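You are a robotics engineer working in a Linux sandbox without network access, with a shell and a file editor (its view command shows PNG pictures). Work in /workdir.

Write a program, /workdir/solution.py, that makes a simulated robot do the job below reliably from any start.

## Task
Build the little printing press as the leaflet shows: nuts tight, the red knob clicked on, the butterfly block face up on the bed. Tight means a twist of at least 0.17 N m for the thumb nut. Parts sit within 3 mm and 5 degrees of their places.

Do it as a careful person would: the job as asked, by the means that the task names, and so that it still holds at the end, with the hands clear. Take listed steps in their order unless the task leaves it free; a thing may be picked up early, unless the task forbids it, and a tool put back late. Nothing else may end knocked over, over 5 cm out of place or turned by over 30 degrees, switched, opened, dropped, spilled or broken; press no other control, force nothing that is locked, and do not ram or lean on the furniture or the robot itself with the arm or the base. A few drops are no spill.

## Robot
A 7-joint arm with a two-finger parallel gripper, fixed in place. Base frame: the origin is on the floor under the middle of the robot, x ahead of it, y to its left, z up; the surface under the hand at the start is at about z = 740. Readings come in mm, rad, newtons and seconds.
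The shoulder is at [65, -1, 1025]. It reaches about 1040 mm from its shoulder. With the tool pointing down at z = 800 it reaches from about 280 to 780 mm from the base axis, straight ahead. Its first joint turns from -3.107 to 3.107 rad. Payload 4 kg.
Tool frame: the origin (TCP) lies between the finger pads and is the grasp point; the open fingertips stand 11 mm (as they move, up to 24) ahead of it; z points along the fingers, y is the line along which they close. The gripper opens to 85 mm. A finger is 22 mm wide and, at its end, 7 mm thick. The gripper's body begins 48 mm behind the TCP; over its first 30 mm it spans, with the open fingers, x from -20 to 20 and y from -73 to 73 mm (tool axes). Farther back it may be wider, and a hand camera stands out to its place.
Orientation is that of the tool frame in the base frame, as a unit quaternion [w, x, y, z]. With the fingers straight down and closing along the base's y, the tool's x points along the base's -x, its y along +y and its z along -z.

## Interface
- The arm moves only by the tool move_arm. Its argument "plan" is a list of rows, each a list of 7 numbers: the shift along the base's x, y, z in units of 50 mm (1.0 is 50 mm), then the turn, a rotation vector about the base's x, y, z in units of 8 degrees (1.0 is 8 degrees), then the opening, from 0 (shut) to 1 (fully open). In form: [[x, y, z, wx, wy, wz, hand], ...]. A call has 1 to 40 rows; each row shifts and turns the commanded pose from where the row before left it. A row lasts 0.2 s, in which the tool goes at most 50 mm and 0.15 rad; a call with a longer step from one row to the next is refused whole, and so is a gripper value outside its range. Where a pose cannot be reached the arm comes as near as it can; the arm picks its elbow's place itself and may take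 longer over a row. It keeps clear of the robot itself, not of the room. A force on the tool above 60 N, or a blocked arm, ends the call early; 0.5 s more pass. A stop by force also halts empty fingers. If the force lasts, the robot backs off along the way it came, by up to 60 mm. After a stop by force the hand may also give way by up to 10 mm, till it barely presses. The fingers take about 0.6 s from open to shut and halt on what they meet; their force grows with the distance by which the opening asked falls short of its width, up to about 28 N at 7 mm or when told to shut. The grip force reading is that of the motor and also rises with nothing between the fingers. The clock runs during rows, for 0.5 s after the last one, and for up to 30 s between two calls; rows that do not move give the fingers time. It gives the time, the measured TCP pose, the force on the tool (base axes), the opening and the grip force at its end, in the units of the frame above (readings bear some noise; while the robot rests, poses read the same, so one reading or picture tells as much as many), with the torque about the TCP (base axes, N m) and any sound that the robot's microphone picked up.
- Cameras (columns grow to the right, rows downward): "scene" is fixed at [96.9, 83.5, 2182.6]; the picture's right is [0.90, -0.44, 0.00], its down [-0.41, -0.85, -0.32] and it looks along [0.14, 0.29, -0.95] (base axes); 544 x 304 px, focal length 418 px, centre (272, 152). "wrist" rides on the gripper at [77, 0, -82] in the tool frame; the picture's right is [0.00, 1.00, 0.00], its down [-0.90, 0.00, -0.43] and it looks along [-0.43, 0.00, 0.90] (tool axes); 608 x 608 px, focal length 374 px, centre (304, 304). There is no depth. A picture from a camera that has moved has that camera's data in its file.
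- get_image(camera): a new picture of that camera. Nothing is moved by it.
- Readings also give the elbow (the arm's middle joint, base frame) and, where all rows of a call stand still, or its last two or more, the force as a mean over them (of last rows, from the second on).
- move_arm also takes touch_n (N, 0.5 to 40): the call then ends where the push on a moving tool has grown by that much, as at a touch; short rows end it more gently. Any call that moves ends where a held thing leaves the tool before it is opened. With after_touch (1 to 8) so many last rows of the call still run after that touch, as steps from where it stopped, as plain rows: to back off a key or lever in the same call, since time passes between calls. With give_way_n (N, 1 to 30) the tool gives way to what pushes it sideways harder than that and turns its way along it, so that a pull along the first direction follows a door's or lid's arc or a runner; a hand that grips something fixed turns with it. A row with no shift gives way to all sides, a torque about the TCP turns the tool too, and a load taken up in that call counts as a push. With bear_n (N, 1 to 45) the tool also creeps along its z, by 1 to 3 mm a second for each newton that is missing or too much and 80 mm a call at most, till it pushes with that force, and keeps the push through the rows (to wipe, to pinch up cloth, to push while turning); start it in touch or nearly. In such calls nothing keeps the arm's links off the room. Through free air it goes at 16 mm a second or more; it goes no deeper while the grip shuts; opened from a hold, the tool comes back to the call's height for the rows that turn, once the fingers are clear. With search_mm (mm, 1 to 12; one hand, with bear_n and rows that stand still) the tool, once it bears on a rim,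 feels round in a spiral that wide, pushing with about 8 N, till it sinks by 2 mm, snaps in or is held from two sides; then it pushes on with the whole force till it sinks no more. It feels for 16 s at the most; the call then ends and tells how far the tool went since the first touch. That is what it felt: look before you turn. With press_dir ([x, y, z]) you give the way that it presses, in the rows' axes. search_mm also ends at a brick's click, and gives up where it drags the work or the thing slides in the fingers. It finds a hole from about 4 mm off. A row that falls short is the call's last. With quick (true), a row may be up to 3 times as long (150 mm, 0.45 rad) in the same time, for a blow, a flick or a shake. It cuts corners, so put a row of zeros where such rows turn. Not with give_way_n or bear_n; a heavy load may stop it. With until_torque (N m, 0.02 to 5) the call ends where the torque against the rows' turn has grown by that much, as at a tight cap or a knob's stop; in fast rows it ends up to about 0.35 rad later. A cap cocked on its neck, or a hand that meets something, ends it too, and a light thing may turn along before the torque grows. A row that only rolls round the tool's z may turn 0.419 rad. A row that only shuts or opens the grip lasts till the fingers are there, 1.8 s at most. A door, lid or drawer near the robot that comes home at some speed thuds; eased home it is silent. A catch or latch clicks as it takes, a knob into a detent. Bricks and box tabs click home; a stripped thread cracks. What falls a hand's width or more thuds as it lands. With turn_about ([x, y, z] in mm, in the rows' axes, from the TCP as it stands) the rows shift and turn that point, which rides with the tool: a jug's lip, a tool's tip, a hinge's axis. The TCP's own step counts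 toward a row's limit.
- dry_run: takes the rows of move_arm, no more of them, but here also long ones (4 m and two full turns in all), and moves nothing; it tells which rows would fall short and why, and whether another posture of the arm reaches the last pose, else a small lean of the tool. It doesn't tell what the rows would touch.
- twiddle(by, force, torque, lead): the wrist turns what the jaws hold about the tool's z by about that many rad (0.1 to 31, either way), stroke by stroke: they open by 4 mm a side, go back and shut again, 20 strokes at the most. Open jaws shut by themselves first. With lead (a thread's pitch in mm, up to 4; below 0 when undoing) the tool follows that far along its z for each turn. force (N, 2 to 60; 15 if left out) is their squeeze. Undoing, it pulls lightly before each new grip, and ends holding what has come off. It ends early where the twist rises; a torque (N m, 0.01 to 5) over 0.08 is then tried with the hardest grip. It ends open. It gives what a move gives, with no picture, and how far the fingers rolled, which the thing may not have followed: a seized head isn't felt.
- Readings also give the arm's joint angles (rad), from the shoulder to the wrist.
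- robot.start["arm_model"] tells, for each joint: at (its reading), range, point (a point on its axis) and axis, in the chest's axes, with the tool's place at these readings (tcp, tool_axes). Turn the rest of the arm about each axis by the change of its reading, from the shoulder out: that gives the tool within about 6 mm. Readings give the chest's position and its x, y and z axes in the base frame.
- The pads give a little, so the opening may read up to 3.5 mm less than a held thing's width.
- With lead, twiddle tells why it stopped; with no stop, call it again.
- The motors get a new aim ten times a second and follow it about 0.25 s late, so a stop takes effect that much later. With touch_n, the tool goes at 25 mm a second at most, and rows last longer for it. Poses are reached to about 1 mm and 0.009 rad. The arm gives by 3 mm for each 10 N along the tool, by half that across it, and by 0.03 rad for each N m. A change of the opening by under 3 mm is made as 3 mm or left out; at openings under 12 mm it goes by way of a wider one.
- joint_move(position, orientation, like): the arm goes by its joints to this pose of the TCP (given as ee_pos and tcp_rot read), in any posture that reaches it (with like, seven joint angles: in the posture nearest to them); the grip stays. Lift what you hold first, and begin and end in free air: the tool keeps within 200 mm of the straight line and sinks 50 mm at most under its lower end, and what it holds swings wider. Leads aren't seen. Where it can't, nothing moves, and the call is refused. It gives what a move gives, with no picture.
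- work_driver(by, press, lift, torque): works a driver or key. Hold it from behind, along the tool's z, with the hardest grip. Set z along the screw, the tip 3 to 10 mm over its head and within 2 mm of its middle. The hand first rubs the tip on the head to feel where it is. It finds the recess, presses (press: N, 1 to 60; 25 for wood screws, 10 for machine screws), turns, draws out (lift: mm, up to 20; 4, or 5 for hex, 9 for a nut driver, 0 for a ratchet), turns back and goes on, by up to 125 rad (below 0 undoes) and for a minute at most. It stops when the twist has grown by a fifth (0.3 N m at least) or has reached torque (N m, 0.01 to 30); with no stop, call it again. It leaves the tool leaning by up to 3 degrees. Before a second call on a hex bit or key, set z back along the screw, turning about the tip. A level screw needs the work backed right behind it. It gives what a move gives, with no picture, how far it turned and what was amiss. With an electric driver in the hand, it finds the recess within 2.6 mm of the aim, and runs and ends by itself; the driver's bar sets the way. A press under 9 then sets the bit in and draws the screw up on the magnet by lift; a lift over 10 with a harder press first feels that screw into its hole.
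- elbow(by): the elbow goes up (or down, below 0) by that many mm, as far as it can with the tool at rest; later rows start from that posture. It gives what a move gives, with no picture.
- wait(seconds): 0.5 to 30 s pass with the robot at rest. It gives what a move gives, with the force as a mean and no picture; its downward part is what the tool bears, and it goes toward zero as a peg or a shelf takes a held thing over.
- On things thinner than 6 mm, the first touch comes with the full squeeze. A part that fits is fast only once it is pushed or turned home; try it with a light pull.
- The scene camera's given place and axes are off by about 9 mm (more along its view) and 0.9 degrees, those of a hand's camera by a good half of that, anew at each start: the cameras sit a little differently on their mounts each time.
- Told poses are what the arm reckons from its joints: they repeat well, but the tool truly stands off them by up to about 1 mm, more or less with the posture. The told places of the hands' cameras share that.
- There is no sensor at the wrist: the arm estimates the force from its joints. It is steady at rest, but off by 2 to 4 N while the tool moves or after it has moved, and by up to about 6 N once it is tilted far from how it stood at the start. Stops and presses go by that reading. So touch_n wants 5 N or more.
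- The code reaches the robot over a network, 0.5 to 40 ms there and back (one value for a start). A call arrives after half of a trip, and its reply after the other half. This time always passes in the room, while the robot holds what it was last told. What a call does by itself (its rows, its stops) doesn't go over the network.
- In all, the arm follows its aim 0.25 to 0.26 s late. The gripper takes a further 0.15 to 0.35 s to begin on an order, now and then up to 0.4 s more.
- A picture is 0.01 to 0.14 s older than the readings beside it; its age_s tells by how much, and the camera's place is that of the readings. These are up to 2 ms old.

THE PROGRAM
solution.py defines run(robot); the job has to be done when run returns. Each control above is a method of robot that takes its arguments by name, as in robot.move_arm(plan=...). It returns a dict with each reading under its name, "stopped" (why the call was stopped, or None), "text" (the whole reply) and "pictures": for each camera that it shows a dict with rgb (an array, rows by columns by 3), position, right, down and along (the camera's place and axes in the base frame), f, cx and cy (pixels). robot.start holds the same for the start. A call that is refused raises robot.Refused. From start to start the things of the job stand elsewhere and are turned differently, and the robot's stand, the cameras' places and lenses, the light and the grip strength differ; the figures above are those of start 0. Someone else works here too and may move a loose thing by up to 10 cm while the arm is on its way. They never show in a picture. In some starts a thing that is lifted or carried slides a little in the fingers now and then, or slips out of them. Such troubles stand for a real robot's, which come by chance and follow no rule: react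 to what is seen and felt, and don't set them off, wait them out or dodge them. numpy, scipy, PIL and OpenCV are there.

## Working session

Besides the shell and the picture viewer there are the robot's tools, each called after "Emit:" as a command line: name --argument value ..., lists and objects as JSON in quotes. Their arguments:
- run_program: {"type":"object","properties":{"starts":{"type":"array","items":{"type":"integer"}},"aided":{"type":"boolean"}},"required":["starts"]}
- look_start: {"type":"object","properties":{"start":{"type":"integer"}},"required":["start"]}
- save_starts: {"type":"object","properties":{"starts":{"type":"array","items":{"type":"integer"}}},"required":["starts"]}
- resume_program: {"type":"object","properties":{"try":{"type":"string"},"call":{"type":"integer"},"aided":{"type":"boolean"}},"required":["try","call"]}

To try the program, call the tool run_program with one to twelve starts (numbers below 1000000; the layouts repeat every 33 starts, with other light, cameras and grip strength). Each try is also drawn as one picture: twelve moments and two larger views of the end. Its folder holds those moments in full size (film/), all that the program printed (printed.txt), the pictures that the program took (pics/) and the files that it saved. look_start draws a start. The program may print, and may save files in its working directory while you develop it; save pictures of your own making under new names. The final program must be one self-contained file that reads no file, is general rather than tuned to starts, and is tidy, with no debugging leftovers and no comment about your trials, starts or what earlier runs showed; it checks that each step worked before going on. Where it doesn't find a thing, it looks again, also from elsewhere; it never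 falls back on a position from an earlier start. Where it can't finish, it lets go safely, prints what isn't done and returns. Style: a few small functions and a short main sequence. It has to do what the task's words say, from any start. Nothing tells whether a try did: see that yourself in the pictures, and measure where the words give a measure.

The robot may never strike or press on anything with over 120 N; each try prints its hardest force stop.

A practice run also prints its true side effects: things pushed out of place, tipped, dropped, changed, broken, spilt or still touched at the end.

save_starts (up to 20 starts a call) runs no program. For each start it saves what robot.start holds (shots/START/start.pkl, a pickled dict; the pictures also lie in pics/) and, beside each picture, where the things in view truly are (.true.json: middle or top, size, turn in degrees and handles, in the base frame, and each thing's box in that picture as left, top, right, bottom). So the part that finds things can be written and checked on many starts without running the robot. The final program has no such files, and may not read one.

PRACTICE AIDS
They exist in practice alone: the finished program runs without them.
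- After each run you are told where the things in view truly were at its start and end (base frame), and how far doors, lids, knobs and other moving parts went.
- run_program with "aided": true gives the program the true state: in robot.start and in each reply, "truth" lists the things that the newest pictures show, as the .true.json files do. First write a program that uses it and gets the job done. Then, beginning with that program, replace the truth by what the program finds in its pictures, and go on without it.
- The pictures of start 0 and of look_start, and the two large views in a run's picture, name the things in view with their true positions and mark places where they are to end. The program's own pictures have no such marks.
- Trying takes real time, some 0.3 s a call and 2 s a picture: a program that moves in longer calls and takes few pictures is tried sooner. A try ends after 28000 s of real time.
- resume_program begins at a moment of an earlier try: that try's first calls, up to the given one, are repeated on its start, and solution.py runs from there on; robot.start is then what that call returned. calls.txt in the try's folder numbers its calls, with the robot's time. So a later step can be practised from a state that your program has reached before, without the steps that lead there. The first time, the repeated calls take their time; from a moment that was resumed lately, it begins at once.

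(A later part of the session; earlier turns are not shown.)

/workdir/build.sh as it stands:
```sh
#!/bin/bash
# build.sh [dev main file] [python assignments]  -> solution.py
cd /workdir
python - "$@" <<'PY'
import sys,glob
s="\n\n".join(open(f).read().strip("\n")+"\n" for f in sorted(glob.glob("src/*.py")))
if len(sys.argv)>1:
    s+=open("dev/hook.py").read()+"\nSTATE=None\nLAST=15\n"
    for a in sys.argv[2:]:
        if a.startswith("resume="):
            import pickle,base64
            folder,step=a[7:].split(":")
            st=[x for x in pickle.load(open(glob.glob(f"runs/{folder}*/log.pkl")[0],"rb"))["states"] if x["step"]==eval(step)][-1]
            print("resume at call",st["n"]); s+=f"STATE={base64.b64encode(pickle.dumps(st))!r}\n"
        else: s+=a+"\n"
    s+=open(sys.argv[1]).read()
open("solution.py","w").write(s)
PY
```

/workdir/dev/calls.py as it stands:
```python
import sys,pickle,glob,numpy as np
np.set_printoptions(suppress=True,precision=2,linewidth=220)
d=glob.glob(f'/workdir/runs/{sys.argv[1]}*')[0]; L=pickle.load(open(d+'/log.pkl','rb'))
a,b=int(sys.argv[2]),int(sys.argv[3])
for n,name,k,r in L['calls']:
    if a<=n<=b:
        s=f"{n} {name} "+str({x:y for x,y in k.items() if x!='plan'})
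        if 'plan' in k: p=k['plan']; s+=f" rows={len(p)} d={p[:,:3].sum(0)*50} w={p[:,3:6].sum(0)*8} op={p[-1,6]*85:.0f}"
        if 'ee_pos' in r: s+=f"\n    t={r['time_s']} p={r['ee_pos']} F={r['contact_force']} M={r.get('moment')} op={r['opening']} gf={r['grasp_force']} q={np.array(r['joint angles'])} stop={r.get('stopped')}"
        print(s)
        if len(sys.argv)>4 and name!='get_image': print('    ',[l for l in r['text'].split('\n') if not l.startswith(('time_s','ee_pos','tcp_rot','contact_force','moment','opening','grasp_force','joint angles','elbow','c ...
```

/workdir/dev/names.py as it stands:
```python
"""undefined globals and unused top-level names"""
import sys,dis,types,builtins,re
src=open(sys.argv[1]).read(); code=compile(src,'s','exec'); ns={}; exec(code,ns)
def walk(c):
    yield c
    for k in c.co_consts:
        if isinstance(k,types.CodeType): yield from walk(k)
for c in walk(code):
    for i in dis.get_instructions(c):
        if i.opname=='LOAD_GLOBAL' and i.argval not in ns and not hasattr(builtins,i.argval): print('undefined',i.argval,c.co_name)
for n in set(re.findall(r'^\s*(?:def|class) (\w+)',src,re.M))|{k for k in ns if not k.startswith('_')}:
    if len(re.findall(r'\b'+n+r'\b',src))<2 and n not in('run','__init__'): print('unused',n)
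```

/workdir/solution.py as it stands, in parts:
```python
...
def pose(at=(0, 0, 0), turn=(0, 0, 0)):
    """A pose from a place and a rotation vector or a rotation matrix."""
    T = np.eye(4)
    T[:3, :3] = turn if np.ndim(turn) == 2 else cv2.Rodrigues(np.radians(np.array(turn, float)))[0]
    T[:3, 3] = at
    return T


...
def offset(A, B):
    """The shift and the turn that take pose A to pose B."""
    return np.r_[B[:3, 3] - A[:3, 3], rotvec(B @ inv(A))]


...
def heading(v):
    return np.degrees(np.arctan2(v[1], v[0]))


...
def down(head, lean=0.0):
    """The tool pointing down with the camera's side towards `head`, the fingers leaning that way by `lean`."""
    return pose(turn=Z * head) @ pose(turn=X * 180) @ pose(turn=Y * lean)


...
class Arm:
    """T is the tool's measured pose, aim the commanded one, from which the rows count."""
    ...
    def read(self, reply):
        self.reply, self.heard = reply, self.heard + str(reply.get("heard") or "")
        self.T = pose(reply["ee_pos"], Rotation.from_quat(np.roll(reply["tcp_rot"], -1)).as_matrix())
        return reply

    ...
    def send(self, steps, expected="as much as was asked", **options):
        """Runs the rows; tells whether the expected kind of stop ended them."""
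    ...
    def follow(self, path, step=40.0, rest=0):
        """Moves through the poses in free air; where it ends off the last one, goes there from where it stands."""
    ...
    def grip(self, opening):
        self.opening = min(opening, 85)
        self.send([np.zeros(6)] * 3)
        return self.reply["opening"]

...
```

```bash
cd /workdir && python dev/calls.py 025_start249 476 482 t | cut -c1-330; python dev/calls.py 025_start249 689 696 t | cut -c1-330; python - <<'EOF'
import pickle,numpy as np
np.set_printoptions(suppress=True,precision=1)
L=pickle.load(open('/workdir/runs/025_start249/log.pkl','rb'))
for n,ts in L['truth']:
    if 455<=n<=490 or 675<=n<=700:
        print(n,[(t['name'][:9],t['centre'],t.get('yaw'),t.get('tilt')) for t in ts if t['name'] in('press base',) or (t['name']=='thumb nut' and t['centre'][2]>850)])
EOF
```

```text
476 move_arm {} rows=2 d=[ 0.31  0.11 -0.61] w=[0.03 0.72 0.  ] op=34
    t=1165.7 p=[439.0, 433.2, 895.7] F=[2.1, -1.6, 0.7] M=[0.38, 0.25, 0.06] op=34.4 gf=0.1 q=[ 0.68  0.78 -0.34  1.23  0.25  1.17  0.34] stop=None
     ["joints allow a turn about the tool's z of: [4.014, -3.142]"]
477 twiddle {'by': 31, 'lead': 1, 'torque': 0.3}
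    t=1229.7 p=[424.3, 443.9, 887.1] F=[1.5, -1.0, 0.9] M=[0.39, 0.26, 0.02] op=0.0 gf=23.3 q=[ 1.16  0.79  0.55  1.28 -0.43  1.18  1.68] stop=the grip shut on nothing
     ['mean force: [1.36, -1.07, 0.86]', 'fingers rolled: 8.029', 'strokes: 6', 'stopped: the grip shut on nothing']
478 move_arm {} rows=10 d=[0. 0. 0.] w=[ -0.06   0.59 -50.47] op=0
    t=1232.2 p=[426.1, 449.2, 887.9] F=[4.9, 9.9, 0.2] M=[0.27, -0.05, 0.01] op=0.0 gf=23.0 q=[ 1.25  0.84  0.75  1.27 -0.58  1.23  0.9 ] stop=None
     ["joints allow a turn about the tool's z of: [4.189, -3.142]"]
479 move_arm {} rows=3 d=[-1.8 -5.3 -0.8] w=[-0.36  0.41 -0.33] op=0
    t=1233.3 p=[420.3, 441.6, 887.3] F=[-1.1, 4.6, 1.4] M=[0.23, 0.41, 0.11] op=0.0 gf=23.7 q=[ 1.25  0.83  0.75  1.29 -0.57  1.23  0.89] stop=None
     ['mean force: [-1.12, 4.37, 1.39]', "joints allow a turn about the tool's z of: [4.189, -3.142]"]
480 move_arm {} rows=3 d=[ 4.   2.3 -0.2] w=[ 0.3  -0.39  0.15] op=0
    t=1234.4 p=[420.5, 441.7, 887.2] F=[-7.3, -0.3, 4.4] M=[0.11, 0.44, 0.01] op=0.0 gf=23.7 q=[ 1.25  0.83  0.74  1.3  -0.58  1.23  0.89] stop=None
     ['mean force: [-7.32, -0.37, 4.54]', "joints allow a turn about the tool's z of: [4.189, -3.142]"]
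481 move_arm {} rows=1 d=[ 0.    0.   34.93] w=[-0. -0. -0.] op=0
    t=1235.3 p=[427.1, 440.8, 921.5] F=[2.5, -0.9, 1.1] M=[0.35, 0.18, -0.02] op=0.0 gf=23.0 q=[ 1.25  0.8   0.78  1.24 -0.56  1.3   0.89] stop=None
     ["joints allow a turn about the tool's z of: [4.189, -3.142]"]
482 move_arm {} rows=3 d=[0. 0. 0.] w=[-0. -0. -0.] op=0
    t=1236.4 p=[426.8, 441.2, 921.2] F=[2.6, -0.7, 0.8] M=[0.34, 0.2, -0.02] op=0.0 gf=23.7 q=[ 1.25  0.8   0.78  1.24 -0.56  1.3   0.89] stop=None
     ['mean force: [2.52, -0.78, 0.72]', "joints allow a turn about the tool's z of: [4.189, -3.142]"]
689 move_arm {} rows=2 d=[ 0.47  0.05 -0.12] w=[ 0.69  0.16 -0.  ] op=35
    t=1956.5 p=[405.9, 396.0, 896.2] F=[3.2, -1.2, 1.9] M=[0.25, 0.33, -0.03] op=34.8 gf=0.0 q=[ 0.77  0.65 -0.14  1.44  0.11  1.06  0.3 ] stop=None
     ["joints allow a turn about the tool's z of: [4.189, -3.491]"]
690 twiddle {'by': 31, 'lead': 1, 'torque': 0.3}
    t=2018.3 p=[393.9, 401.1, 889.8] F=[2.5, -0.4, 0.4] M=[0.15, 0.54, 0.08] op=0.0 gf=23.4 q=[ 1.25  0.71  0.67  1.49 -0.47  1.11  1.63] stop=the grip shut on nothing
     ['mean force: [1.91, -0.44, 0.07]', 'fingers rolled: 8.029', 'strokes: 6', 'stopped: the grip shut on nothing']
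691 move_arm {} rows=7 d=[0. 0. 0.] w=[ -0.32   0.4  -47.38] op=0
    t=2020.2 p=[392.9, 401.1, 889.8] F=[0.9, 0.7, 1.3] M=[0.18, 0.39, -0.06] op=0.0 gf=23.7 q=[ 1.35  0.76  0.86  1.5  -0.62  1.17  0.91] stop=None
     ["joints allow a turn about the tool's z of: [4.363, -3.316]"]
692 move_arm {} rows=3 d=[12.15 -5.1   5.47] w=[-0.5  -0.43 -0.  ] op=0
    t=2021.3 p=[393.4, 401.0, 889.9] F=[-15.0, 4.8, -4.9] M=[0.13, 0.55, -0.14] op=0.0 gf=23.2 q=[ 1.33  0.77  0.85  1.47 -0.61  1.2   0.91] stop=None
     ["joints allow a turn about the tool's z of: [4.363, -3.316]"]
693 move_arm {} rows=4 d=[12.4  -5.    5.37] w=[-0.11 -1.37 -0.26] op=0
    t=2022.6 p=[410.4, 394.2, 897.9] F=[-9.6, 2.2, -2.1] M=[0.13, 0.49, -0.17] op=0.0 gf=23.9 q=[ 1.32  0.76  0.86  1.46 -0.59  1.2   0.92] stop=None
     ['mean force: [-10.09, 2.31, -2.72]', "joints allow a turn about the tool's z of: [4.363, -3.316]"]
694 move_arm {} rows=3 d=[-4.6   1.8  -2.63] w=[ 0.18  0.14 -0.1 ] op=0
    t=2023.7 p=[410.2, 394.2, 897.9] F=[-4.1, 1.1, 1.3] M=[0.08, 0.45, -0.12] op=0.0 gf=23.7 q=[ 1.33  0.76  0.87  1.47 -0.6   1.18  0.91] stop=None
     ['mean force: [-4.18, 0.95, 1.31]', "joints allow a turn about the tool's z of: [4.363, -3.316]"]
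695 move_arm {} rows=1 d=[ 0.    0.   24.19] w=[ 0.  0. -0.] op=0
    t=2024.6 p=[414.3, 392.5, 922.2] F=[2.3, -0.4, 1.2] M=[0.18, 0.27, -0.12] op=0.0 gf=23.3 q=[ 1.34  0.73  0.9   1.44 -0.58  1.23  0.9 ] stop=None
     ["joints allow a turn about the tool's z of: [4.363, -3.316]"]
696 move_arm {} rows=16 d=[-367.51  193.13   60.54] w=[ 9.39 -0.44 18.33] op=85
    t=2028.3 p=[46.6, 586.5, 983.1] F=[1.7, -0.3, 0.1] M=[0.26, 0.1, -0.14] op=85.2 gf=0.1 q=[ 2.05  0.68  0.86  1.3  -0.57  1.22  0.41] stop=None
     ['mean force: [1.74, -0.3, 0.17]', "joints allow a turn about the tool's z of: [3.84, 0.0]"]
455 [('press bas', [390.0, 446.0, 813.0], -45.0, 0)]
456 [('press bas', [390.0, 446.0, 813.0], -45.0, 0)]
457 [('press bas', [390.0, 446.0, 813.0], -45.0, 0)]
458 [('press bas', [390.0, 446.0, 813.0], -45.0, 0)]
459 [('press bas', [390.0, 446.0, 813.0], -45.0, 0)]
460 [('press bas', [390.0, 446.0, 813.0], -45.0, 0), ('thumb nut', [424.0, 139.0, 904.0], 165.0, 2)]
461 [('press bas', [390.0, 446.0, 813.0], -45.0, 0), ('thumb nut', [439.0, 433.0, 905.0], -165.0, 2)]
462 [('press bas', [390.0, 446.0, 813.0], -45.0, 0), ('thumb nut', [341.0, 460.0, 874.0], 115.0, 0), ('thumb nut', [439.0, 433.0, 905.0], -165.0, 2)]
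463 [('press bas', [390.0, 446.0, 813.0], -45.0, 0), ('thumb nut', [341.0, 460.0, 874.0], 115.0, 0), ('thumb nut', [440.0, 433.0, 890.0], -165.0, 2)]
464 [('press bas', [390.0, 446.0, 813.0], -45.0, 0), ('thumb nut', [341.0, 460.0, 874.0], 115.0, 0), ('thumb nut', [440.0, 433.0, 885.0], -165.0, 0)]
465 [('press bas', [390.0, 446.0, 813.0], -45.0, 0), ('thumb nut', [341.0, 460.0, 874.0], 115.0, 0), ('thumb nut', [439.0, 432.0, 880.0], -164.0, 0)]
466 [('press bas', [390.0, 446.0, 813.0], -45.0, 0), ('thumb nut', [341.0, 460.0, 874.0], 115.0, 0), ('thumb nut', [439.0, 432.0, 880.0], -164.0, 0)]
467 [('press bas', [390.0, 446.0, 813.0], -45.0, 0), ('thumb nut', [341.0, 460.0, 874.0], 115.0, 0), ('thumb nut', [439.0, 432.0, 880.0], -164.0, 0)]
468 [('press bas', [390.0, 446.0, 813.0], -45.0, 0), ('thumb nut', [341.0, 460.0, 874.0], 115.0, 0), ('thumb nut', [439.0, 432.0, 880.0], -164.0, 0)]
469 [('press bas', [390.0, 446.0, 813.0], -45.0, 0), ('thumb nut', [341.0, 460.0, 874.0], 115.0, 0), ('thumb nut', [439.0, 432.0, 880.0], -164.0, 0)]
470 [('press bas', [390.0, 446.0, 813.0], -45.0, 0), ('thumb nut', [341.0, 460.0, 874.0], 115.0, 0), ('thumb nut', [439.0, 432.0, 880.0], -164.0, 0)]
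471 [('press bas', [390.0, 446.0, 813.0], -45.0, 0), ('thumb nut', [340.0, 460.0, 874.0], 115.0, 0), ('thumb nut', [439.0, 432.0, 877.0], 6.0, 0)]
472 [('press bas', [390.0, 446.0, 813.0], -45.0, 0), ('thumb nut', [340.0, 460.0, 874.0], 115.0, 0), ('thumb nut', [439.0, 432.0, 877.0], 6.0, 0)]
473 [('press bas', [390.0, 446.0, 813.0], -45.0, 0), ('thumb nut', [340.0, 460.0, 874.0], 115.0, 0), ('thumb nut', [439.0, 432.0, 877.0], 6.0, 0)]
474 [('press bas', [390.0, 446.0, 813.0], -45.0, 0), ('thumb nut', [340.0, 460.0, 874.0], 115.0, 0), ('thumb nut', [439.0, 432.0, 875.0], 153.0, 0)]
475 [('press bas', [390.0, 446.0, 813.0], -45.0, 0), ('thumb nut', [340.0, 460.0, 874.0], 115.0, 0), ('thumb nut', [439.0, 432.0, 875.0], 153.0, 0)]
476 [('press bas', [390.0, 446.0, 813.0], -45.0, 0), ('thumb nut', [340.0, 460.0, 874.0], 115.0, 0), ('thumb nut', [439.0, 432.0, 875.0], 153.0, 0)]
477 [('press bas', [393.0, 445.0, 813.0], -47.0, 0), ('thumb nut', [345.0, 461.0, 874.0], 113.0, 0), ('thumb nut', [442.0, 430.0, 874.0], 176.0, 0)]
478 [('press bas', [393.0, 445.0, 813.0], -47.0, 0), ('thumb nut', [345.0, 461.0, 874.0], 113.0, 0), ('thumb nut', [442.0, 430.0, 874.0], 176.0, 0)]
479 [('press bas', [393.0, 445.0, 813.0], -47.0, 0), ('thumb nut', [345.0, 461.0, 874.0], 113.0, 0), ('thumb nut', [442.0, 430.0, 874.0], 176.0, 0)]
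480 [('press bas', [393.0, 445.0, 813.0], -47.0, 0), ('thumb nut', [345.0, 461.0, 874.0], 113.0, 0), ('thumb nut', [442.0, 430.0, 874.0], 176.0, 0)]
481 [('press bas', [393.0, 445.0, 813.0], -47.0, 0), ('thumb nut', [345.0, 461.0, 874.0], 113.0, 0), ('thumb nut', [442.0, 430.0, 874.0], 176.0, 0)]
482 [('press bas', [393.0, 445.0, 813.0], -47.0, 0), ('thumb nut', [345.0, 461.0, 874.0], 113.0, 0), ('thumb nut', [442.0, 430.0, 874.0], 176.0, 0)]
483 [('press bas', [393.0, 445.0, 813.0], -47.0, 0), ('thumb nut', [345.0, 461.0, 874.0], 113.0, 0), ('thumb nut', [442.0, 430.0, 874.0], 176.0, 0)]
484 [('press bas', [393.0, 445.0, 813.0], -47.0, 0), ('thumb nut', [345.0, 461.0, 874.0], 113.0, 0), ('thumb nut', [442.0, 430.0, 874.0], 176.0, 0)]
485 [('press bas', [393.0, 445.0, 813.0], -47.0, 0), ('thumb nut', [442.0, 430.0, 874.0], 176.0, 0)]
486 [('press bas', [393.0, 445.0, 813.0], -47.0, 0), ('thumb nut', [442.0, 430.0, 874.0], 176.0, 0)]
487 [('press bas', [393.0, 445.0, 813.0], -47.0, 0), ('thumb nut', [345.0, 461.0, 874.0], 113.0, 0), ('thumb nut', [442.0, 430.0, 874.0], 176.0, 0)]
488 [('press bas', [393.0, 445.0, 813.0], -47.0, 0), ('thumb nut', [345.0, 461.0, 874.0], 113.0, 0), ('thumb nut', [442.0, 430.0, 874.0], 176.0, 0)]
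489 [('press bas', [393.0, 445.0, 813.0], -47.0, 0), ('thumb nut', [345.0, 461.0, 874.0], 113.0, 0), ('thumb nut', [442.0, 430.0, 874.0], 176.0, 0)]
490 [('press bas', [393.0, 445.0, 813.0], -47.0, 0), ('thumb nut', [345.0, 461.0, 874.0], 113.0, 0), ('thumb nut', [442.0, 430.0, 874.0], 176.0, 0)]
675 [('press bas', [393.0, 445.0, 813.0], -47.0, 0), ('thumb nut', [41.0, 563.0, 904.0], -81.0, 0), ('thumb nut', [381.0, 495.0, 874.0], 125.0, 0), ('thumb nut', [442.0, 430.0, 874.0], 173.0, 0)]
676 [('press bas', [393.0, 445.0, 813.0], -47.0, 0), ('thumb nut', [406.0, 397.0, 905.0], -114.0, 0), ('thumb nut', [381.0, 495.0, 874.0], 125.0, 0), ('thumb nut', [442.0, 430.0, 874.0], 173.0, 0)]
677 [('press bas', [393.0, 445.0, 813.0], -47.0, 0), ('thumb nut', [406.0, 397.0, 905.0], -114.0, 0), ('thumb nut', [381.0, 495.0, 874.0], 125.0, 0), ('thumb nut', [345.0, 461.0, 874.0], 113.0, 0), ('thumb nut', [442.0, 430.0, 874.0], 173.0, 0)]
678 [('press bas', [393.0, 445.0, 813.0], -47.0, 0), ('thumb nut', [406.0, 396.0, 889.0], -113.0, 0), ('thumb nut', [381.0, 495.0, 874.0], 125.0, 0), ('thumb nut', [345.0, 461.0, 874.0], 113.0, 0), ('thumb nut', [442.0, 430.0, 874.0], 173.0, 0)]
679 [('press bas', [393.0, 445.0, 813.0], -47.0, 0), ('thumb nut', [406.0, 396.0, 880.0], -112.0, 0), ('thumb nut', [381.0, 495.0, 874.0], 125.0, 0), ('thumb nut', [345.0, 461.0, 874.0], 113.0, 0), ('thumb nut', [442.0, 430.0, 874.0], 173.0, 0)]
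680 [('press bas', [393.0, 445.0, 813.0], -47.0, 0), ('thumb nut', [406.0, 396.0, 880.0], -112.0, 0), ('thumb nut', [381.0, 495.0, 874.0], 125.0, 0), ('thumb nut', [345.0, 461.0, 874.0], 113.0, 0), ('thumb nut', [442.0, 430.0, 874.0], 173.0, 0)]
681 [('press bas', [393.0, 445.0, 813.0], -47.0, 0), ('thumb nut', [406.0, 396.0, 880.0], -112.0, 0), ('thumb nut', [381.0, 495.0, 874.0], 125.0, 0), ('thumb nut', [345.0, 461.0, 874.0], 113.0, 0), ('thumb nut', [442.0, 430.0, 874.0], 173.0, 0)]
682 [('press bas', [393.0, 445.0, 813.0], -47.0, 0), ('thumb nut', [406.0, 396.0, 880.0], -112.0, 0), ('thumb nut', [381.0, 495.0, 874.0], 125.0, 0), ('thumb nut', [345.0, 461.0, 874.0], 113.0, 0), ('thumb nut', [442.0, 430.0, 874.0], 173.0, 0)]
683 [('press bas', [393.0, 445.0, 813.0], -47.0, 0), ('thumb nut', [406.0, 396.0, 880.0], -112.0, 0), ('thumb nut', [381.0, 495.0, 874.0], 125.0, 0), ('thumb nut', [345.0, 461.0, 874.0], 113.0, 0), ('thumb nut', [442.0, 430.0, 874.0], 173.0, 0)]
684 [('press bas', [393.0, 445.0, 813.0], -47.0, 0), ('thumb nut', [406.0, 396.0, 877.0], 45.0, 0), ('thumb nut', [381.0, 495.0, 874.0], 125.0, 0), ('thumb nut', [345.0, 461.0, 874.0], 113.0, 0), ('thumb nut', [442.0, 430.0, 874.0], 173.0, 0)]
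685 [('press bas', [393.0, 445.0, 813.0], -47.0, 0), ('thumb nut', [406.0, 396.0, 877.0], 45.0, 0), ('thumb nut', [381.0, 495.0, 874.0], 125.0, 0), ('thumb nut', [345.0, 461.0, 874.0], 113.0, 0), ('thumb nut', [442.0, 430.0, 874.0], 173.0, 0)]
686 [('press bas', [393.0, 445.0, 813.0], -47.0, 0), ('thumb nut', [406.0, 396.0, 877.0], 45.0, 0), ('thumb nut', [381.0, 495.0, 874.0], 125.0, 0), ('thumb nut', [345.0, 461.0, 874.0], 113.0, 0), ('thumb nut', [442.0, 430.0, 874.0], 173.0, 0)]
687 [('press bas', [393.0, 445.0, 813.0], -47.0, 0), ('thumb nut', [406.0, 396.0, 875.0], -173.0, 0), ('thumb nut', [381.0, 495.0, 874.0], 125.0, 0), ('thumb nut', [345.0, 461.0, 874.0], 113.0, 0), ('thumb nut', [442.0, 430.0, 874.0], 173.0, 0)]
688 [('press bas', [393.0, 445.0, 813.0], -47.0, 0), ('thumb nut', [406.0, 396.0, 875.0], -173.0, 0), ('thumb nut', [381.0, 495.0, 874.0], 125.0, 0), ('thumb nut', [345.0, 461.0, 874.0], 113.0, 0), ('thumb nut', [442.0, 430.0, 874.0], 173.0, 0)]
689 [('press bas', [393.0, 445.0, 813.0], -47.0, 0), ('thumb nut', [406.0, 396.0, 875.0], -173.0, 0), ('thumb nut', [381.0, 495.0, 874.0], 125.0, 0), ('thumb nut', [345.0, 461.0, 874.0], 113.0, 0), ('thumb nut', [442.0, 430.0, 874.0], 173.0, 0)]
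690 [('press bas', [397.0, 437.0, 813.0], -42.0, 0), ('thumb nut', [414.0, 388.0, 874.0], -127.0, 0), ('thumb nut', [381.0, 485.0, 874.0], 130.0, 0), ('thumb nut', [348.0, 448.0, 874.0], 118.0, 0), ('thumb nut', [447.0, 425.0, 874.0], 178.0, 0)]
691 [('press bas', [397.0, 437.0, 813.0], -42.0, 0), ('thumb nut', [414.0, 388.0, 874.0], -127.0, 0), ('thumb nut', [381.0, 485.0, 874.0], 130.0, 0), ('thumb nut', [348.0, 448.0, 874.0], 118.0, 0), ('thumb nut', [447.0, 425.0, 874.0], 178.0, 0)]
692 [('press bas', [398.0, 437.0, 813.0], -42.0, 0), ('thumb nut', [414.0, 388.0, 874.0], -127.0, 0), ('thumb nut', [381.0, 485.0, 874.0], 130.0, 0), ('thumb nut', [348.0, 448.0, 874.0], 118.0, 0), ('thumb nut', [447.0, 425.0, 874.0], 178.0, 0)]
693 [('press bas', [408.0, 428.0, 813.0], -35.0, 0), ('thumb nut', [430.0, 382.0, 874.0], -120.0, 0), ('thumb nut', [386.0, 475.0, 874.0], 136.0, 0), ('thumb nut', [357.0, 434.0, 874.0], 125.0, 0), ('thumb nut', [459.0, 423.0, 874.0], -175.0, 0)]
694 [('press bas', [408.0, 428.0, 813.0], -35.0, 0), ('thumb nut', [430.0, 382.0, 874.0], -120.0, 0), ('thumb nut', [386.0, 475.0, 874.0], 136.0, 0), ('thumb nut', [357.0, 434.0, 874.0], 125.0, 0), ('thumb nut', [459.0, 423.0, 874.0], -175.0, 0)]
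695 [('press bas', [408.0, 428.0, 813.0], -35.0, 0), ('thumb nut', [430.0, 382.0, 874.0], -120.0, 0), ('thumb nut', [386.0, 475.0, 874.0], 136.0, 0), ('thumb nut', [357.0, 434.0, 874.0], 125.0, 0), ('thumb nut', [459.0, 423.0, 874.0], -175.0, 0)]
696 [('press bas', [408.0, 428.0, 813.0], -35.0, 0), ('thumb nut', [430.0, 382.0, 874.0], -120.0, 0), ('thumb nut', [386.0, 475.0, 874.0], 136.0, 0), ('thumb nut', [357.0, 434.0, 874.0], 125.0, 0), ('thumb nut', [459.0, 423.0, 874.0], -175.0, 0)]
697 [('press bas', [408.0, 428.0, 813.0], -35.0, 0), ('thumb nut', [430.0, 382.0, 874.0], -120.0, 0), ('thumb nut', [386.0, 475.0, 874.0], 136.0, 0), ('thumb nut', [357.0, 434.0, 874.0], 125.0, 0), ('thumb nut', [459.0, 423.0, 874.0], -175.0, 0)]
698 [('press bas', [408.0, 428.0, 813.0], -35.0, 0), ('thumb nut', [430.0, 382.0, 874.0], -120.0, 0), ('thumb nut', [386.0, 475.0, 874.0], 136.0, 0), ('thumb nut', [459.0, 423.0, 874.0], -175.0, 0)]
699 [('press bas', [408.0, 428.0, 813.0], -35.0, 0), ('thumb nut', [430.0, 382.0, 874.0], -120.0, 0), ('thumb nut', [386.0, 475.0, 874.0], 136.0, 0), ('thumb nut', [459.0, 423.0, 874.0], -175.0, 0)]
700 [('press bas', [408.0, 428.0, 813.0], -35.0, 0), ('thumb nut', [430.0, 382.0, 874.0], -120.0, 0), ('thumb nut', [386.0, 475.0, 874.0], 136.0, 0), ('thumb nut', [459.0, 423.0, 874.0], -175.0, 0)]
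```

```bash
cd /workdir && ls runs/025_start249 runs/025_start249/film | head -40; sed -n 1,5p runs/025_start249/calls.txt; grep -n "twiddle" runs/025_start249/calls.txt | cut -c1-300
```

```text
runs/025_start249:
calls.txt
film
film.png
log.pkl
notes.txt
pics
printed.txt
solution.py

runs/025_start249/film:
00_0s.png
01_67s.png
02_141s.png
03_232s.png
04_332s.png
05_520s.png
06_711s.png
07_1159s.png
08_1417s.png
09_1805s.png
10_2176s.png
11_2551s.png
1 9.5 s joint_move
2 15.1 s move_arm
3 15.1 s get_image
4 17.6 s move_arm
5 17.6 s get_image
411:411 819.5 s twiddle
414:414 888.6 s twiddle
417:417 926.2 s twiddle
440:440 978.2 s twiddle
471:471 1089.2 s twiddle
474:474 1158.7 s twiddle
477:477 1229.7 s twiddle
508:508 1344.5 s twiddle
511:511 1365.0 s twiddle
649:649 1644.1 s twiddle
652:652 1713.7 s twiddle
655:655 1770.6 s twiddle
684:684 1880.4 s twiddle
687:687 1949.5 s twiddle
690:690 2018.3 s twiddle
721:721 2078.5 s twiddle
```

```bash
cd /workdir && cat > dev/m_torque.py <<'EOF'


def run(robot):
    arm = Arm(robot); home = arm.T; arm.opening = 33
    def nut():
        ts = [t for t in arm.reply.get("truth", []) if t["name"] == "thumb nut"]
        t = min(ts, key=lambda t: norm(np.array(t["centre"]) - home[:3, 3])) if ts else None
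        b = [t for t in arm.reply.get("truth", []) if t["name"] == "press base"]
        return t and (t["yaw"], t["centre"][2]), b and b[0]["yaw"]
    def tw(**k):
        t0 = arm.reply["time_s"]
        r = arm.read(robot.twiddle(**k)); arm.aim, arm.opening = arm.T, max(r["opening"], 33)
        print(k, "rolled", r["fingers rolled"], r["strokes"], f"{r['time_s'] - t0:.0f}s", np.round(offset(home, arm.T)[:3], 1), nut(), (r["stopped"] or "")[:70], arm.heard)
        rolls = np.linspace(0, np.degrees(0.8 - r["joint angles"][6]), 4)[1:]
        arm.follow([arm.aim @ pose(turn=-Z * roll) for roll in rolls], rest=1)
        arm.follow([pose(home[:3, 3]) @ down(heading(arm.aim[:3, 0]))], step=8, rest=1)
    print(nut())
    for k in PLAN:
        tw(**k)
    for opening in (0, 33):
        arm.grip(opening)
        m = []
        for i in range(16):
            arm.send([np.r_[O, Z * -2.5], np.zeros(6)])
            m.append(arm.reply["moment"][2])
        print(opening, arm.reply["grasp_force"], m, round(np.mean(m[4:]), 3), nut(), np.round(offset(home, arm.T)[:3], 1))
        arm.aim = arm.T
EOF
./build.sh dev/m_torque.py "PLAN=[dict(by=31,lead=1)]+[dict(by=0.8,torque=t) for t in (0.1,0.15,0.2,0.25,0.3,0.3)]" && python dev/names.py solution.py
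```

```text
unused Recorder
unused LAST
unused __getattr__
unused STATE
unused load_state
```

Emit:
resume_program --try "025_start249" --call 476 --aided true

```text
start 249: the program ran to its end; ended at 1343 s after 55 calls; force stops 0; side effects: none; picture: runs/026_start249/film.png
truly, at the start (base frame, mm): press base middle [390.0, 446.0, 813.0], turned -45.0 degrees; side frame middle [536.0, 557.0, 760.0], turned 57.0 degrees; bearing block middle [226.0, 638.0, 760.0], turned 94.0 degrees; bridge bar middle [135.0, 764.0, 751.0], turned -175.0 degrees; side frame middle [517.0, 373.0, 795.0], turned -156.0 degrees; bearing block middle [579.0, 258.0, 760.0], turned -84.0 degrees; bridge bar middle [648.0, 256.0, 754.0], turned -20.0 degrees; drive roller middle [454.0, 220.0, 774.0], turned -135.0 degrees; top roller middle [125.0, 549.0, 774.0], turned -135.0 degrees; press bed middle [231.0, 478.0, 753.0], turned -43.0 degrees; butterfly printing block middle [443.0, 304.0, 754.0], turned 133.0 degrees; thumb nut middle [42.0, 564.0, 755.0], turned -82.0 degrees; thumb nut middle [209.0, 780.0, 755.0], turned 106.0 degrees; thumb nut middle [334.0, 203.0, 751.0], turned -40.0 degrees; thumb nut middle [424.0, 138.0, 755.0], turned 165.0 degrees; drive knob middle [552.0, 123.0, 781.0], turned -135.0 degrees
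truly, at the end (base frame, mm): press base middle [390.0, 446.0, 813.0], turned -45.0 degrees; side frame middle [422.0, 415.0, 811.0], turned 136.0 degrees; bearing block middle [359.0, 479.0, 846.0], turned 135.0 degrees; bridge bar middle [357.0, 478.0, 863.0], turned 135.0 degrees; side frame middle [358.0, 478.0, 811.0], turned -45.0 degrees; bearing block middle [422.0, 416.0, 846.0], turned -44.0 degrees; bridge bar middle [421.0, 414.0, 863.0], turned -45.0 degrees; drive roller middle [395.0, 442.0, 790.0], turned -135.0 degrees; top roller middle [390.0, 447.0, 828.0], turned -135.0 degrees; press bed middle [390.0, 447.0, 809.0], turned -45.0 degrees; butterfly printing block middle [443.0, 304.0, 754.0], turned 133.0 degrees; thumb nut middle [42.0, 564.0, 755.0], turned -82.0 degrees; thumb nut middle [209.0, 780.0, 755.0], turned 106.0 degrees; thumb nut middle [341.0, 460.0, 874.0], turned 115.0 degrees; thumb nut middle [439.0, 432.0, 874.0], turned 176.0 degrees; press board middle [368.0, 425.0, 753.0], turned -45.0 degrees
((153.0, 875.0), -45.0)
{'by': 31, 'lead': 1} rolled 9.529 8 61s [-0.7 -1.  -0.7] ((179.0, 874.0), -45.0) it turns too hard, or the strokes slip, at about 0.40 N m 
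{'by': 0.8, 'torque': 0.1} rolled 0.0 2 11s [-0.5 -0.5 -0.5] ((178.0, 874.0), -45.0) the twist at the wrist rose to the torque asked for 
{'by': 0.8, 'torque': 0.15} rolled 0.035 2 11s [-0.5 -0.4 -0.2] ((179.0, 874.0), -45.0) the twist at the wrist rose to the torque asked for 
{'by': 0.8, 'torque': 0.2} rolled 0.035 2 11s [-0.4 -0.5  0. ] ((179.0, 874.0), -45.0) the twist at the wrist rose to the torque asked for 
{'by': 0.8, 'torque': 0.25} rolled 0.017 2 12s [-0.5 -0.6  0.4] ((178.0, 874.0), -45.0) the twist at the wrist rose to the torque asked for 
{'by': 0.8, 'torque': 0.3} rolled 0.803 2 15s [-0.7 -0.2  0.2] ((178.0, 874.0), -45.0)  
{'by': 0.8, 'torque': 0.3} rolled 0.803 1 7s [ 0.  -0.1 -0.3] ((177.0, 874.0), -45.0)  
0 29.0 [0.26, 0.14, 0.19, 0.11, 0.17, 0.1, 0.14, 0.0, 0.13, 0.08, 0.16, 0.23, 0.2, 0.28, 0.26, 0.22] 0.164 ((176.0, 874.0), -45.0) [-0.3  0.   0.2]
33 0.1 [0.03, 0.1, 0.04, 0.02, 0.03, 0.04, 0.02, -0.02, -0.02, 0.06, 0.07, 0.01, 0.03, 0.02, 0.0, -0.04] 0.017 ((176.0, 874.0), -45.0) [-0.3  0.1  0.6]
```

```bash
cd /workdir && python - <<'EOF'
s=open('dev/m_torque.py').read()
s=s[:s.index('    for opening in (0, 33):')]+'''    for opening, count, step in STROKES:
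        arm.grip(opening)
        m = []
        for i in range(count):
            arm.send([np.r_[O, Z * -step], np.zeros(6)])
            m.append(f"{nut()[0][0]:.0f}:{arm.reply['moment'][2]:.2f}")
        print(opening, arm.reply["grasp_force"], " ".join(m), np.round(offset(home, arm.T)[:3], 1), arm.heard)
        arm.aim = arm.T
'''
open('dev/m_torque.py','w').write(s)
EOF
./build.sh dev/m_torque.py "PLAN=[dict(by=4.2,lead=1)]" "STROKES=[(0,60,2.0),(0,40,-1.0)]"
```

```text
(no output)
```

Emit:
resume_program --try "025_start249" --call 476 --aided true

```text
start 249: the program ran to its end; ended at 1282 s after 105 calls; force stops 0; side effects: press nut3 is still touched; picture: runs/027_start249/film.png
truly, at the start (base frame, mm): press base middle [390.0, 446.0, 813.0], turned -45.0 degrees; side frame middle [536.0, 557.0, 760.0], turned 57.0 degrees; bearing block middle [226.0, 638.0, 760.0], turned 94.0 degrees; bridge bar middle [135.0, 764.0, 751.0], turned -175.0 degrees; side frame middle [517.0, 373.0, 795.0], turned -156.0 degrees; bearing block middle [579.0, 258.0, 760.0], turned -84.0 degrees; bridge bar middle [648.0, 256.0, 754.0], turned -20.0 degrees; drive roller middle [454.0, 220.0, 774.0], turned -135.0 degrees; top roller middle [125.0, 549.0, 774.0], turned -135.0 degrees; press bed middle [231.0, 478.0, 753.0], turned -43.0 degrees; butterfly printing block middle [443.0, 304.0, 754.0], turned 133.0 degrees; thumb nut middle [42.0, 564.0, 755.0], turned -82.0 degrees; thumb nut middle [209.0, 780.0, 755.0], turned 106.0 degrees; thumb nut middle [334.0, 203.0, 751.0], turned -40.0 degrees; thumb nut middle [424.0, 138.0, 755.0], turned 165.0 degrees; drive knob middle [552.0, 123.0, 781.0], turned -135.0 degrees
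truly, at the end (base frame, mm): press base middle [390.0, 447.0, 813.0], turned -45.0 degrees; side frame middle [422.0, 415.0, 811.0], turned 136.0 degrees; bearing block middle [359.0, 479.0, 846.0], turned 135.0 degrees; bridge bar middle [357.0, 478.0, 863.0], turned 135.0 degrees; side frame middle [358.0, 479.0, 811.0], turned -45.0 degrees; bearing block middle [422.0, 416.0, 846.0], turned -44.0 degrees; bridge bar middle [421.0, 415.0, 863.0], turned -45.0 degrees; drive roller middle [395.0, 442.0, 790.0], turned -135.0 degrees; top roller middle [390.0, 448.0, 828.0], turned -135.0 degrees; press bed middle [390.0, 447.0, 809.0], turned -45.0 degrees; butterfly printing block middle [443.0, 304.0, 754.0], turned 134.0 degrees; thumb nut middle [42.0, 564.0, 755.0], turned -82.0 degrees; thumb nut middle [209.0, 780.0, 755.0], turned 106.0 degrees; thumb nut middle [341.0, 460.0, 874.0], turned 115.0 degrees; thumb nut middle [439.0, 433.0, 874.0], turned -152.0 degrees; press board middle [368.0, 425.0, 753.0], turned -45.0 degrees
((153.0, 875.0), -45.0)
{'by': 4.2, 'lead': 1} rolled 4.206 3 20s [-0.3 -0.4 -0.5] ((-88.0, 874.0), -45.0)  
0 28.7 -89:-0.13 -91:-0.09 -93:-0.10 -95:-0.07 -97:-0.02 -99:-0.07 -101:-0.07 -103:-0.12 -105:-0.13 -107:-0.10 -110:-0.02 -111:-0.06 -114:0.06 -115:-0.02 -117:-0.03 -119:-0.06 -122:-0.10 -123:-0.16 -126:-0.13 -127:-0.05 -130:-0.11 -131:-0.05 -134:-0.07 -136:-0.04 -138:0.02 -139:0.08 -142:0.08 -143:-0.01 -146:0.04 -147:0.00 -150:-0.04 -151:0.00 -154:-0.01 -156:-0.02 -158:0.07 -159:0.02 -162:0.03 -163:-0.02 -165:-0.02 -167:0.06 -169:0.13 -171:0.11 -172:0.20 -172:0.22 -172:0.20 -173:0.10 -173:0.16 -173:0.22 -173:0.15 -173:0.03 -173:-0.01 -173:0.12 -173:0.18 -174:0.12 -175:0.17 -176:0.17 -178:0.27 -179:0.23 -179:0.20 -179:0.13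 [-0.3 -0.3 -1. ] 
0 28.6 -179:-0.11 -179:-0.09 -179:-0.01 -179:0.02 -179:-0.03 -179:-0.05 -179:-0.07 -179:-0.03 -179:-0.13 -179:-0.15 -179:-0.18 -179:-0.22 -178:-0.25 -178:-0.11 -177:-0.12 -177:-0.11 -176:-0.07 -175:-0.11 -174:-0.14 -173:-0.13 -172:-0.17 -170:-0.11 -169:-0.23 -169:-0.20 -168:-0.24 -167:-0.18 -166:-0.14 -165:-0.10 -164:-0.07 -163:-0.03 -161:-0.06 -160:-0.06 -159:-0.10 -158:-0.01 -157:-0.02 -156:-0.02 -155:0.06 -154:0.08 -153:0.00 -152:0.03 [ 0.4 -0.1 -0.4]
```

```bash
cd /workdir && sed -n 56,66p runs/025_start249/notes.txt | cut -c1-200; sed -n 145,170p runs/025_start249/notes.txt | cut -c1-200; python dev/calls.py 025_start249 525 531 | cut -c1-250; python - <<'EOF'
import pickle,numpy as np
L=pickle.load(open('/workdir/runs/025_start249/log.pkl','rb'))
last=None
for n,ts in L['truth']:
    if 515<=n<=640:
        x=[(t['centre'],t.get('yaw'),t.get('tilt')) for t in ts if (t['name']=='thumb nut' and t['centre'][1]<400)]
        if x and x!=last: print(n,x); last=x
EOF
```

```text
187 t379 insert top roller 0 0.3 [-0.   0.2  0.3 -0.2 -0.   0.1] [1.4, -0.9, -2.2] 
192 t386 base 0.67 [0.7 0.3 0. ]
192 t386 SEATED top roller [-1.1  0.4  0.3  0.2 -0.   0.2] 0.56 1.2
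199 t396 examine bearing block bearing block 0.6 61 [-0.3 -0.1  0.4] 1
199 t396 likenesses [(61, 0, 0), (18, 2, 0), (17, 1, 2), (15, 1, 0), (13, 1, 1), (12, 1, 1)]
203 t408 last look 0.74 [-0.4  0.2 -0.   0.   0.  -0.7]
206 t412 opening 0.0 False [-0.1 -0.2  0.1  0.2  0.1  0.2]
208 t415 TROUBLE bearing block the fingers missed the bearing block
229 t441 found 15
236 t475 examine bearing block bearing block 0.6 60 [-0.3 -0.2  0.1] 0
236 t475 likenesses [(60, 0, 0), (21, 2, 0), (17, 1, 2), (15, 1, 0), (13, 2, 1), (10, 1, 1)]
515 t1371 base 0.7 [ 0.3  0.  -0.1]
515 t1371 SEATED thumb nut [-0.1 -0.1  0.1  0.5  0.2 -0. ] 0.72 0.2
522 t1386 examine thumb nut thumb nut 0.86 117 [ 0.  -0.2  2.7] 2
522 t1386 likenesses [(120, 2, 0), (120, 0, 0)]
522 t1386 shift thumb nut 23 0 15 15
526 t1395 last look 0.67 [ 0.2  1.1 -0.  -0.  -0.   0. ]
530 t1401 TROUBLE thumb nut stopped in row 1: the held thing left the tool; the commanded pose is now the measured one
551 t1426 found 15
558 t1441 examine thumb nut thumb nut 0.86 117 [-0.  -0.1  2.8] 2
558 t1441 likenesses [(119, 2, 0), (119, 0, 0)]
558 t1441 shift thumb nut 23 0 15 15
562 t1449 last look 0.71 [ 0.1  0.   0.  -0.   0.  -0. ]
566 t1455 TROUBLE thumb nut stopped in row 1: the held thing left the tool; the commanded pose is now the measured one
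587 t1481 found 15
594 t1498 examine thumb nut thumb nut 0.8 102 [-0.2 -0.1  1.6] 1
594 t1498 likenesses [(102, 2, 0), (102, 0, 0), (101, 2, 0), (101, 0, 0)]
594 t1498 shift thumb nut 23 0 15 15
598 t1506 last look 0.73 [-0.1 -0.1  0.  -0.  -0.  -0. ]
604 t1516 TROUBLE thumb nut stopped in row 7: the held thing left the tool; the commanded pose is now the measured one
624 t1540 found 15
631 t1556 examine thumb nut thumb nut 0.7 76 [ 0.  -0.1  0.1] 1
631 t1556 likenesses [(74, 2, 0), (74, 0, 0)]
635 t1563 last look 0.82 [-0.1  0.   0.   0.   0.   0. ]
642 t1573 held  0.67 [-0.9  0.   0. ] 0.67 [-0.6 -0.2  0.6]
642 t1573 base 0.65 [ 0.2  0.1 -0. ]
644 t1576 insert thumb nut 0 5.6 [-0.4 -0.8  5.6  0.2 -0.1  0.1] [2.9, -0.7, 2.0] 
525 move_arm {} rows=10 d=[   0.49    2.88 -100.28] w=[-0.06  0.01 -0.05] op=37
    t=1394.6 p=[204.3, 763.6, 823.3] F=[-0.5, -0.6, 1.2] M=[0.31, -0.11, -0.04] op=37.2 gf=0.0 q=[ 1.33  1.19 -0.23  0.59  0.26  1.11 -0.16] stop=None
526 get_image {'camera': 'wrist'}
527 move_arm {} rows=1 d=[ 0.35  1.78 -2.8 ] w=[-0.02  0.01 -0.09] op=37
    t=1395.3 p=[204.9, 766.1, 821.1] F=[0.6, -0.7, 1.4] M=[0.24, 0.0, 0.11] op=37.2 gf=0.0 q=[ 1.34  1.2  -0.22  0.57  0.26  1.12 -0.17] stop=None
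528 move_arm {'touch_n': 8} rows=2 d=[  2.81  10.5  -40.57] w=[0. 0. 0.] op=37
    t=1397.5 p=[207.9, 776.2, 780.2] F=[1.6, -0.4, 1.0] M=[0.19, 0.11, 0.2] op=37.2 gf=0.1 q=[ 1.34  1.29 -0.22  0.5   0.25  1.1  -0.16] stop=None
529 move_arm {} rows=3 d=[0. 0. 0.] w=[0. 0. 0.] op=0
    t=1399.2 p=[207.8, 776.3, 780.5] F=[1.7, -0.2, 0.8] M=[0.15, 0.18, 0.12] op=22.8 gf=29.0 q=[ 1.34  1.29 -0.22  0.5   0.25  1.1  -0.16] stop=None
530 move_arm {'touch_n': 16} rows=1 d=[ 0.  0. 25.] w=[0. 0. 0.] op=0
    t=1400.8 p=[208.3, 776.3, 805.7] F=[1.5, -0.3, 0.5] M=[0.0, 0.19, -0.1] op=0.0 gf=20.9 q=[ 1.35  1.26 -0.22  0.48  0.25  1.15 -0.15] stop=stopped in row 1: the held thing left the tool; the commanded pose is now the measured one
531 move_arm {} rows=3 d=[ -2.81 -14.73 118.25] w=[ 0. -0.  0.] op=0
    t=1401.9 p=[204.6, 760.9, 923.6] F=[1.1, -0.1, -0.6] M=[0.17, 0.18, 0.12] op=0.0 gf=21.4 q=[ 1.35  1.14 -0.22  0.38  0.23  1.37 -0.13] stop=None
```

```bash
cd /workdir && python - <<'EOF'
import pickle,numpy as np
L=pickle.load(open('/workdir/runs/025_start249/log.pkl','rb'))
last=None
for n,ts in L['truth']:
    if 515<=n<=640:
        x=[(t['centre'],t.get('yaw'),t.get('tilt')) for t in ts if (t['name']=='thumb nut' and t['centre'][1]>700)]
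        if x and x!=last: print(n,x); last=x
for n,ts in L['truth']:
    if 195<=n<=245:
        x=[(t['centre'],t.get('yaw'),t.get('tilt')) for t in ts if (t['name']=='bearing block')]
        if x and x!=last: print(n,x); last=x
EOF
python dev/calls.py 025_start249 203 208 | cut -c1-250;python dev/calls.py 025_start249 598 604 | cut -c1-250; cat dev/v5.py;  OMP_NUM_THREADS=1 python dev/v5.py 80 400 4 025_start249:203 025_start249:519 025_start249:522 025_start249:526
```

```text
515 [([209.0, 780.0, 755.0], 106.0, 0)]
529 [([209.0, 780.0, 756.0], 106.0, 0)]
530 [([207.0, 779.0, 755.0], 107.0, 0)]
565 [([207.0, 779.0, 756.0], 108.0, 0)]
566 [([207.0, 781.0, 755.0], 108.0, 0)]
601 [([206.0, 781.0, 756.0], 109.0, 1)]
602 [([206.0, 782.0, 781.0], 108.0, 1)]
603 [([203.0, 763.0, 904.0], 108.0, 1)]
195 [([226.0, 638.0, 760.0], 94.0, 0), ([579.0, 258.0, 760.0], -84.0, 0)]
205 [([214.0, 690.0, 760.0], 99.0, 0), ([579.0, 258.0, 760.0], -84.0, 0)]
244 [([214.0, 690.0, 786.0], 99.0, 0), ([579.0, 258.0, 760.0], -84.0, 0)]
245 [([210.0, 672.0, 908.0], 99.0, 0), ([579.0, 258.0, 760.0], -84.0, 0)]
203 get_image {'camera': 'wrist'}
204 move_arm {} rows=1 d=[-0.33  0.25 -3.01] w=[-0.06 -0.   -0.67] op=35
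    t=408.5 p=[226.2, 637.8, 828.5] F=[2.0, -1.4, 0.9] M=[0.29, 0.28, -0.07] op=34.8 gf=0.0 q=[ 1.41  1.04  0.28  0.86 -0.25  1.27 -1.11] stop=None
205 move_arm {'touch_n': 8} rows=2 d=[ -0.  -0. -42.] w=[0. 0. 0.] op=35
    t=410.7 p=[225.7, 637.9, 785.9] F=[1.4, -0.5, 1.7] M=[0.15, 0.22, 0.11] op=34.8 gf=0.0 q=[ 1.41  1.09  0.27  0.9  -0.26  1.18 -1.11] stop=None
206 move_arm {} rows=3 d=[0. 0. 0.] w=[0. 0. 0.] op=0
    t=412.2 p=[225.7, 637.8, 786.7] F=[1.8, -0.7, 0.9] M=[0.27, 0.3, -0.02] op=0.0 gf=23.3 q=[ 1.41  1.08  0.27  0.92 -0.26  1.17 -1.1 ] stop=None
207 move_arm {} rows=3 d=[0. 0. 0.] w=[0. 0. 0.] op=35
    t=413.7 p=[225.7, 637.8, 786.7] F=[1.8, -0.7, 0.9] M=[0.28, 0.31, -0.02] op=34.8 gf=0.0 q=[ 1.41  1.08  0.27  0.92 -0.26  1.17 -1.1 ] stop=None
208 move_arm {} rows=4 d=[-0.09  0.05 45.02] w=[ 0.09 -0.03 -0.05] op=35
    t=415.0 p=[226.1, 637.8, 831.6] F=[2.8, -0.5, 0.5] M=[0.2, 0.41, -0.01] op=34.8 gf=0.0 q=[ 1.42  1.03  0.3   0.88 -0.28  1.26 -1.1 ] stop=None
598 get_image {'camera': 'wrist'}
599 move_arm {} rows=1 d=[ 0.16  0.58 -3.01] w=[ 0.03 -0.06 -0.04] op=37
    t=1507.1 p=[202.4, 767.7, 817.3] F=[0.6, -0.3, 2.1] M=[0.12, 0.08, 0.05] op=36.8 gf=0.1 q=[ 1.4   1.21  0.03  0.55 -0.01  1.13 -0.08] stop=None
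600 move_arm {'touch_n': 8} rows=2 d=[  2.81  10.5  -40.57] w=[0. 0. 0.] op=37
    t=1509.4 p=[205.3, 778.1, 777.4] F=[1.6, 0.4, 2.0] M=[0.09, 0.15, 0.24] op=36.8 gf=0.0 q=[ 1.4   1.29  0.03  0.48 -0.01  1.11 -0.08] stop=None
601 move_arm {} rows=3 d=[0. 0. 0.] w=[0. 0. 0.] op=0
    t=1511.1 p=[205.0, 778.1, 777.8] F=[1.4, 0.6, 0.7] M=[0.05, 0.32, 0.08] op=22.8 gf=28.4 q=[ 1.4   1.29  0.04  0.48 -0.01  1.11 -0.08] stop=None
602 move_arm {'touch_n': 16} rows=1 d=[ 0.  0. 25.] w=[0. 0. 0.] op=0
    t=1512.6 p=[205.4, 778.8, 803.3] F=[2.2, 0.1, -0.4] M=[0.15, 0.16, -0.18] op=22.8 gf=29.3 q=[ 1.4   1.27  0.04  0.45 -0.01  1.16 -0.08] stop=None
603 move_arm {} rows=4 d=[ -3.31 -17.69 123.66] w=[-0.  0. -0.] op=0
    t=1513.9 p=[202.4, 760.2, 926.3] F=[2.0, -0.6, 0.6] M=[0.28, 0.35, -0.08] op=22.8 gf=29.0 q=[ 1.4   1.13  0.03  0.37 -0.    1.38 -0.08] stop=None
604 move_arm {} rows=7 d=[  16.7  -267.62   -0.12] w=[ 0.06  0.02 -2.99] op=0
    t=1516.2 p=[219.1, 492.5, 926.4] F=[2.4, 0.4, 1.6] M=[0.01, 0.41, -0.03] op=0.0 gf=23.7 q=[ 1.26  0.44  0.01  1.74 -0.01  0.7   0.01] stop=stopped in row 7: the held thing left the tool; the commanded pose is now the measured one
exec(open('/workdir/dev/rev.py').read())
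# v5.py half size cols RUN:n RUN:n ...
half,size,cols=map(int,sys.argv[1:4]); ims=[]; runs={}
for a in sys.argv[4:]:
    name,n=a.split(':'); n=int(n); r=runs.setdefault(name,None) or Run(name); runs[name]=r
    n=max(m for m in r.ns if m<=n)
    fs=[f for f in r.fits if any(m==n for m,_ in f[5])]
    if not fs: ims.append(draw(r.view(n),[],None,304,size)); continue
    v=r.view(n,[T for m,T in fs[-1][5] if m==n][0]); best={}
    for f in fs:
        if f[1] in SH and (f[1] not in best or f[4]>best[f[1]][4]): best[f[1]]=f
    c=[f[3][:3,3] for f in best.values() if f[1]!='base']
    ims.append(draw(v,[(SH[f[1]],f[3]) for f in best.values()],c[0] if c and half<300 else None,half,size))
mont(ims,cols,'/workdir/pics/a.png')
```

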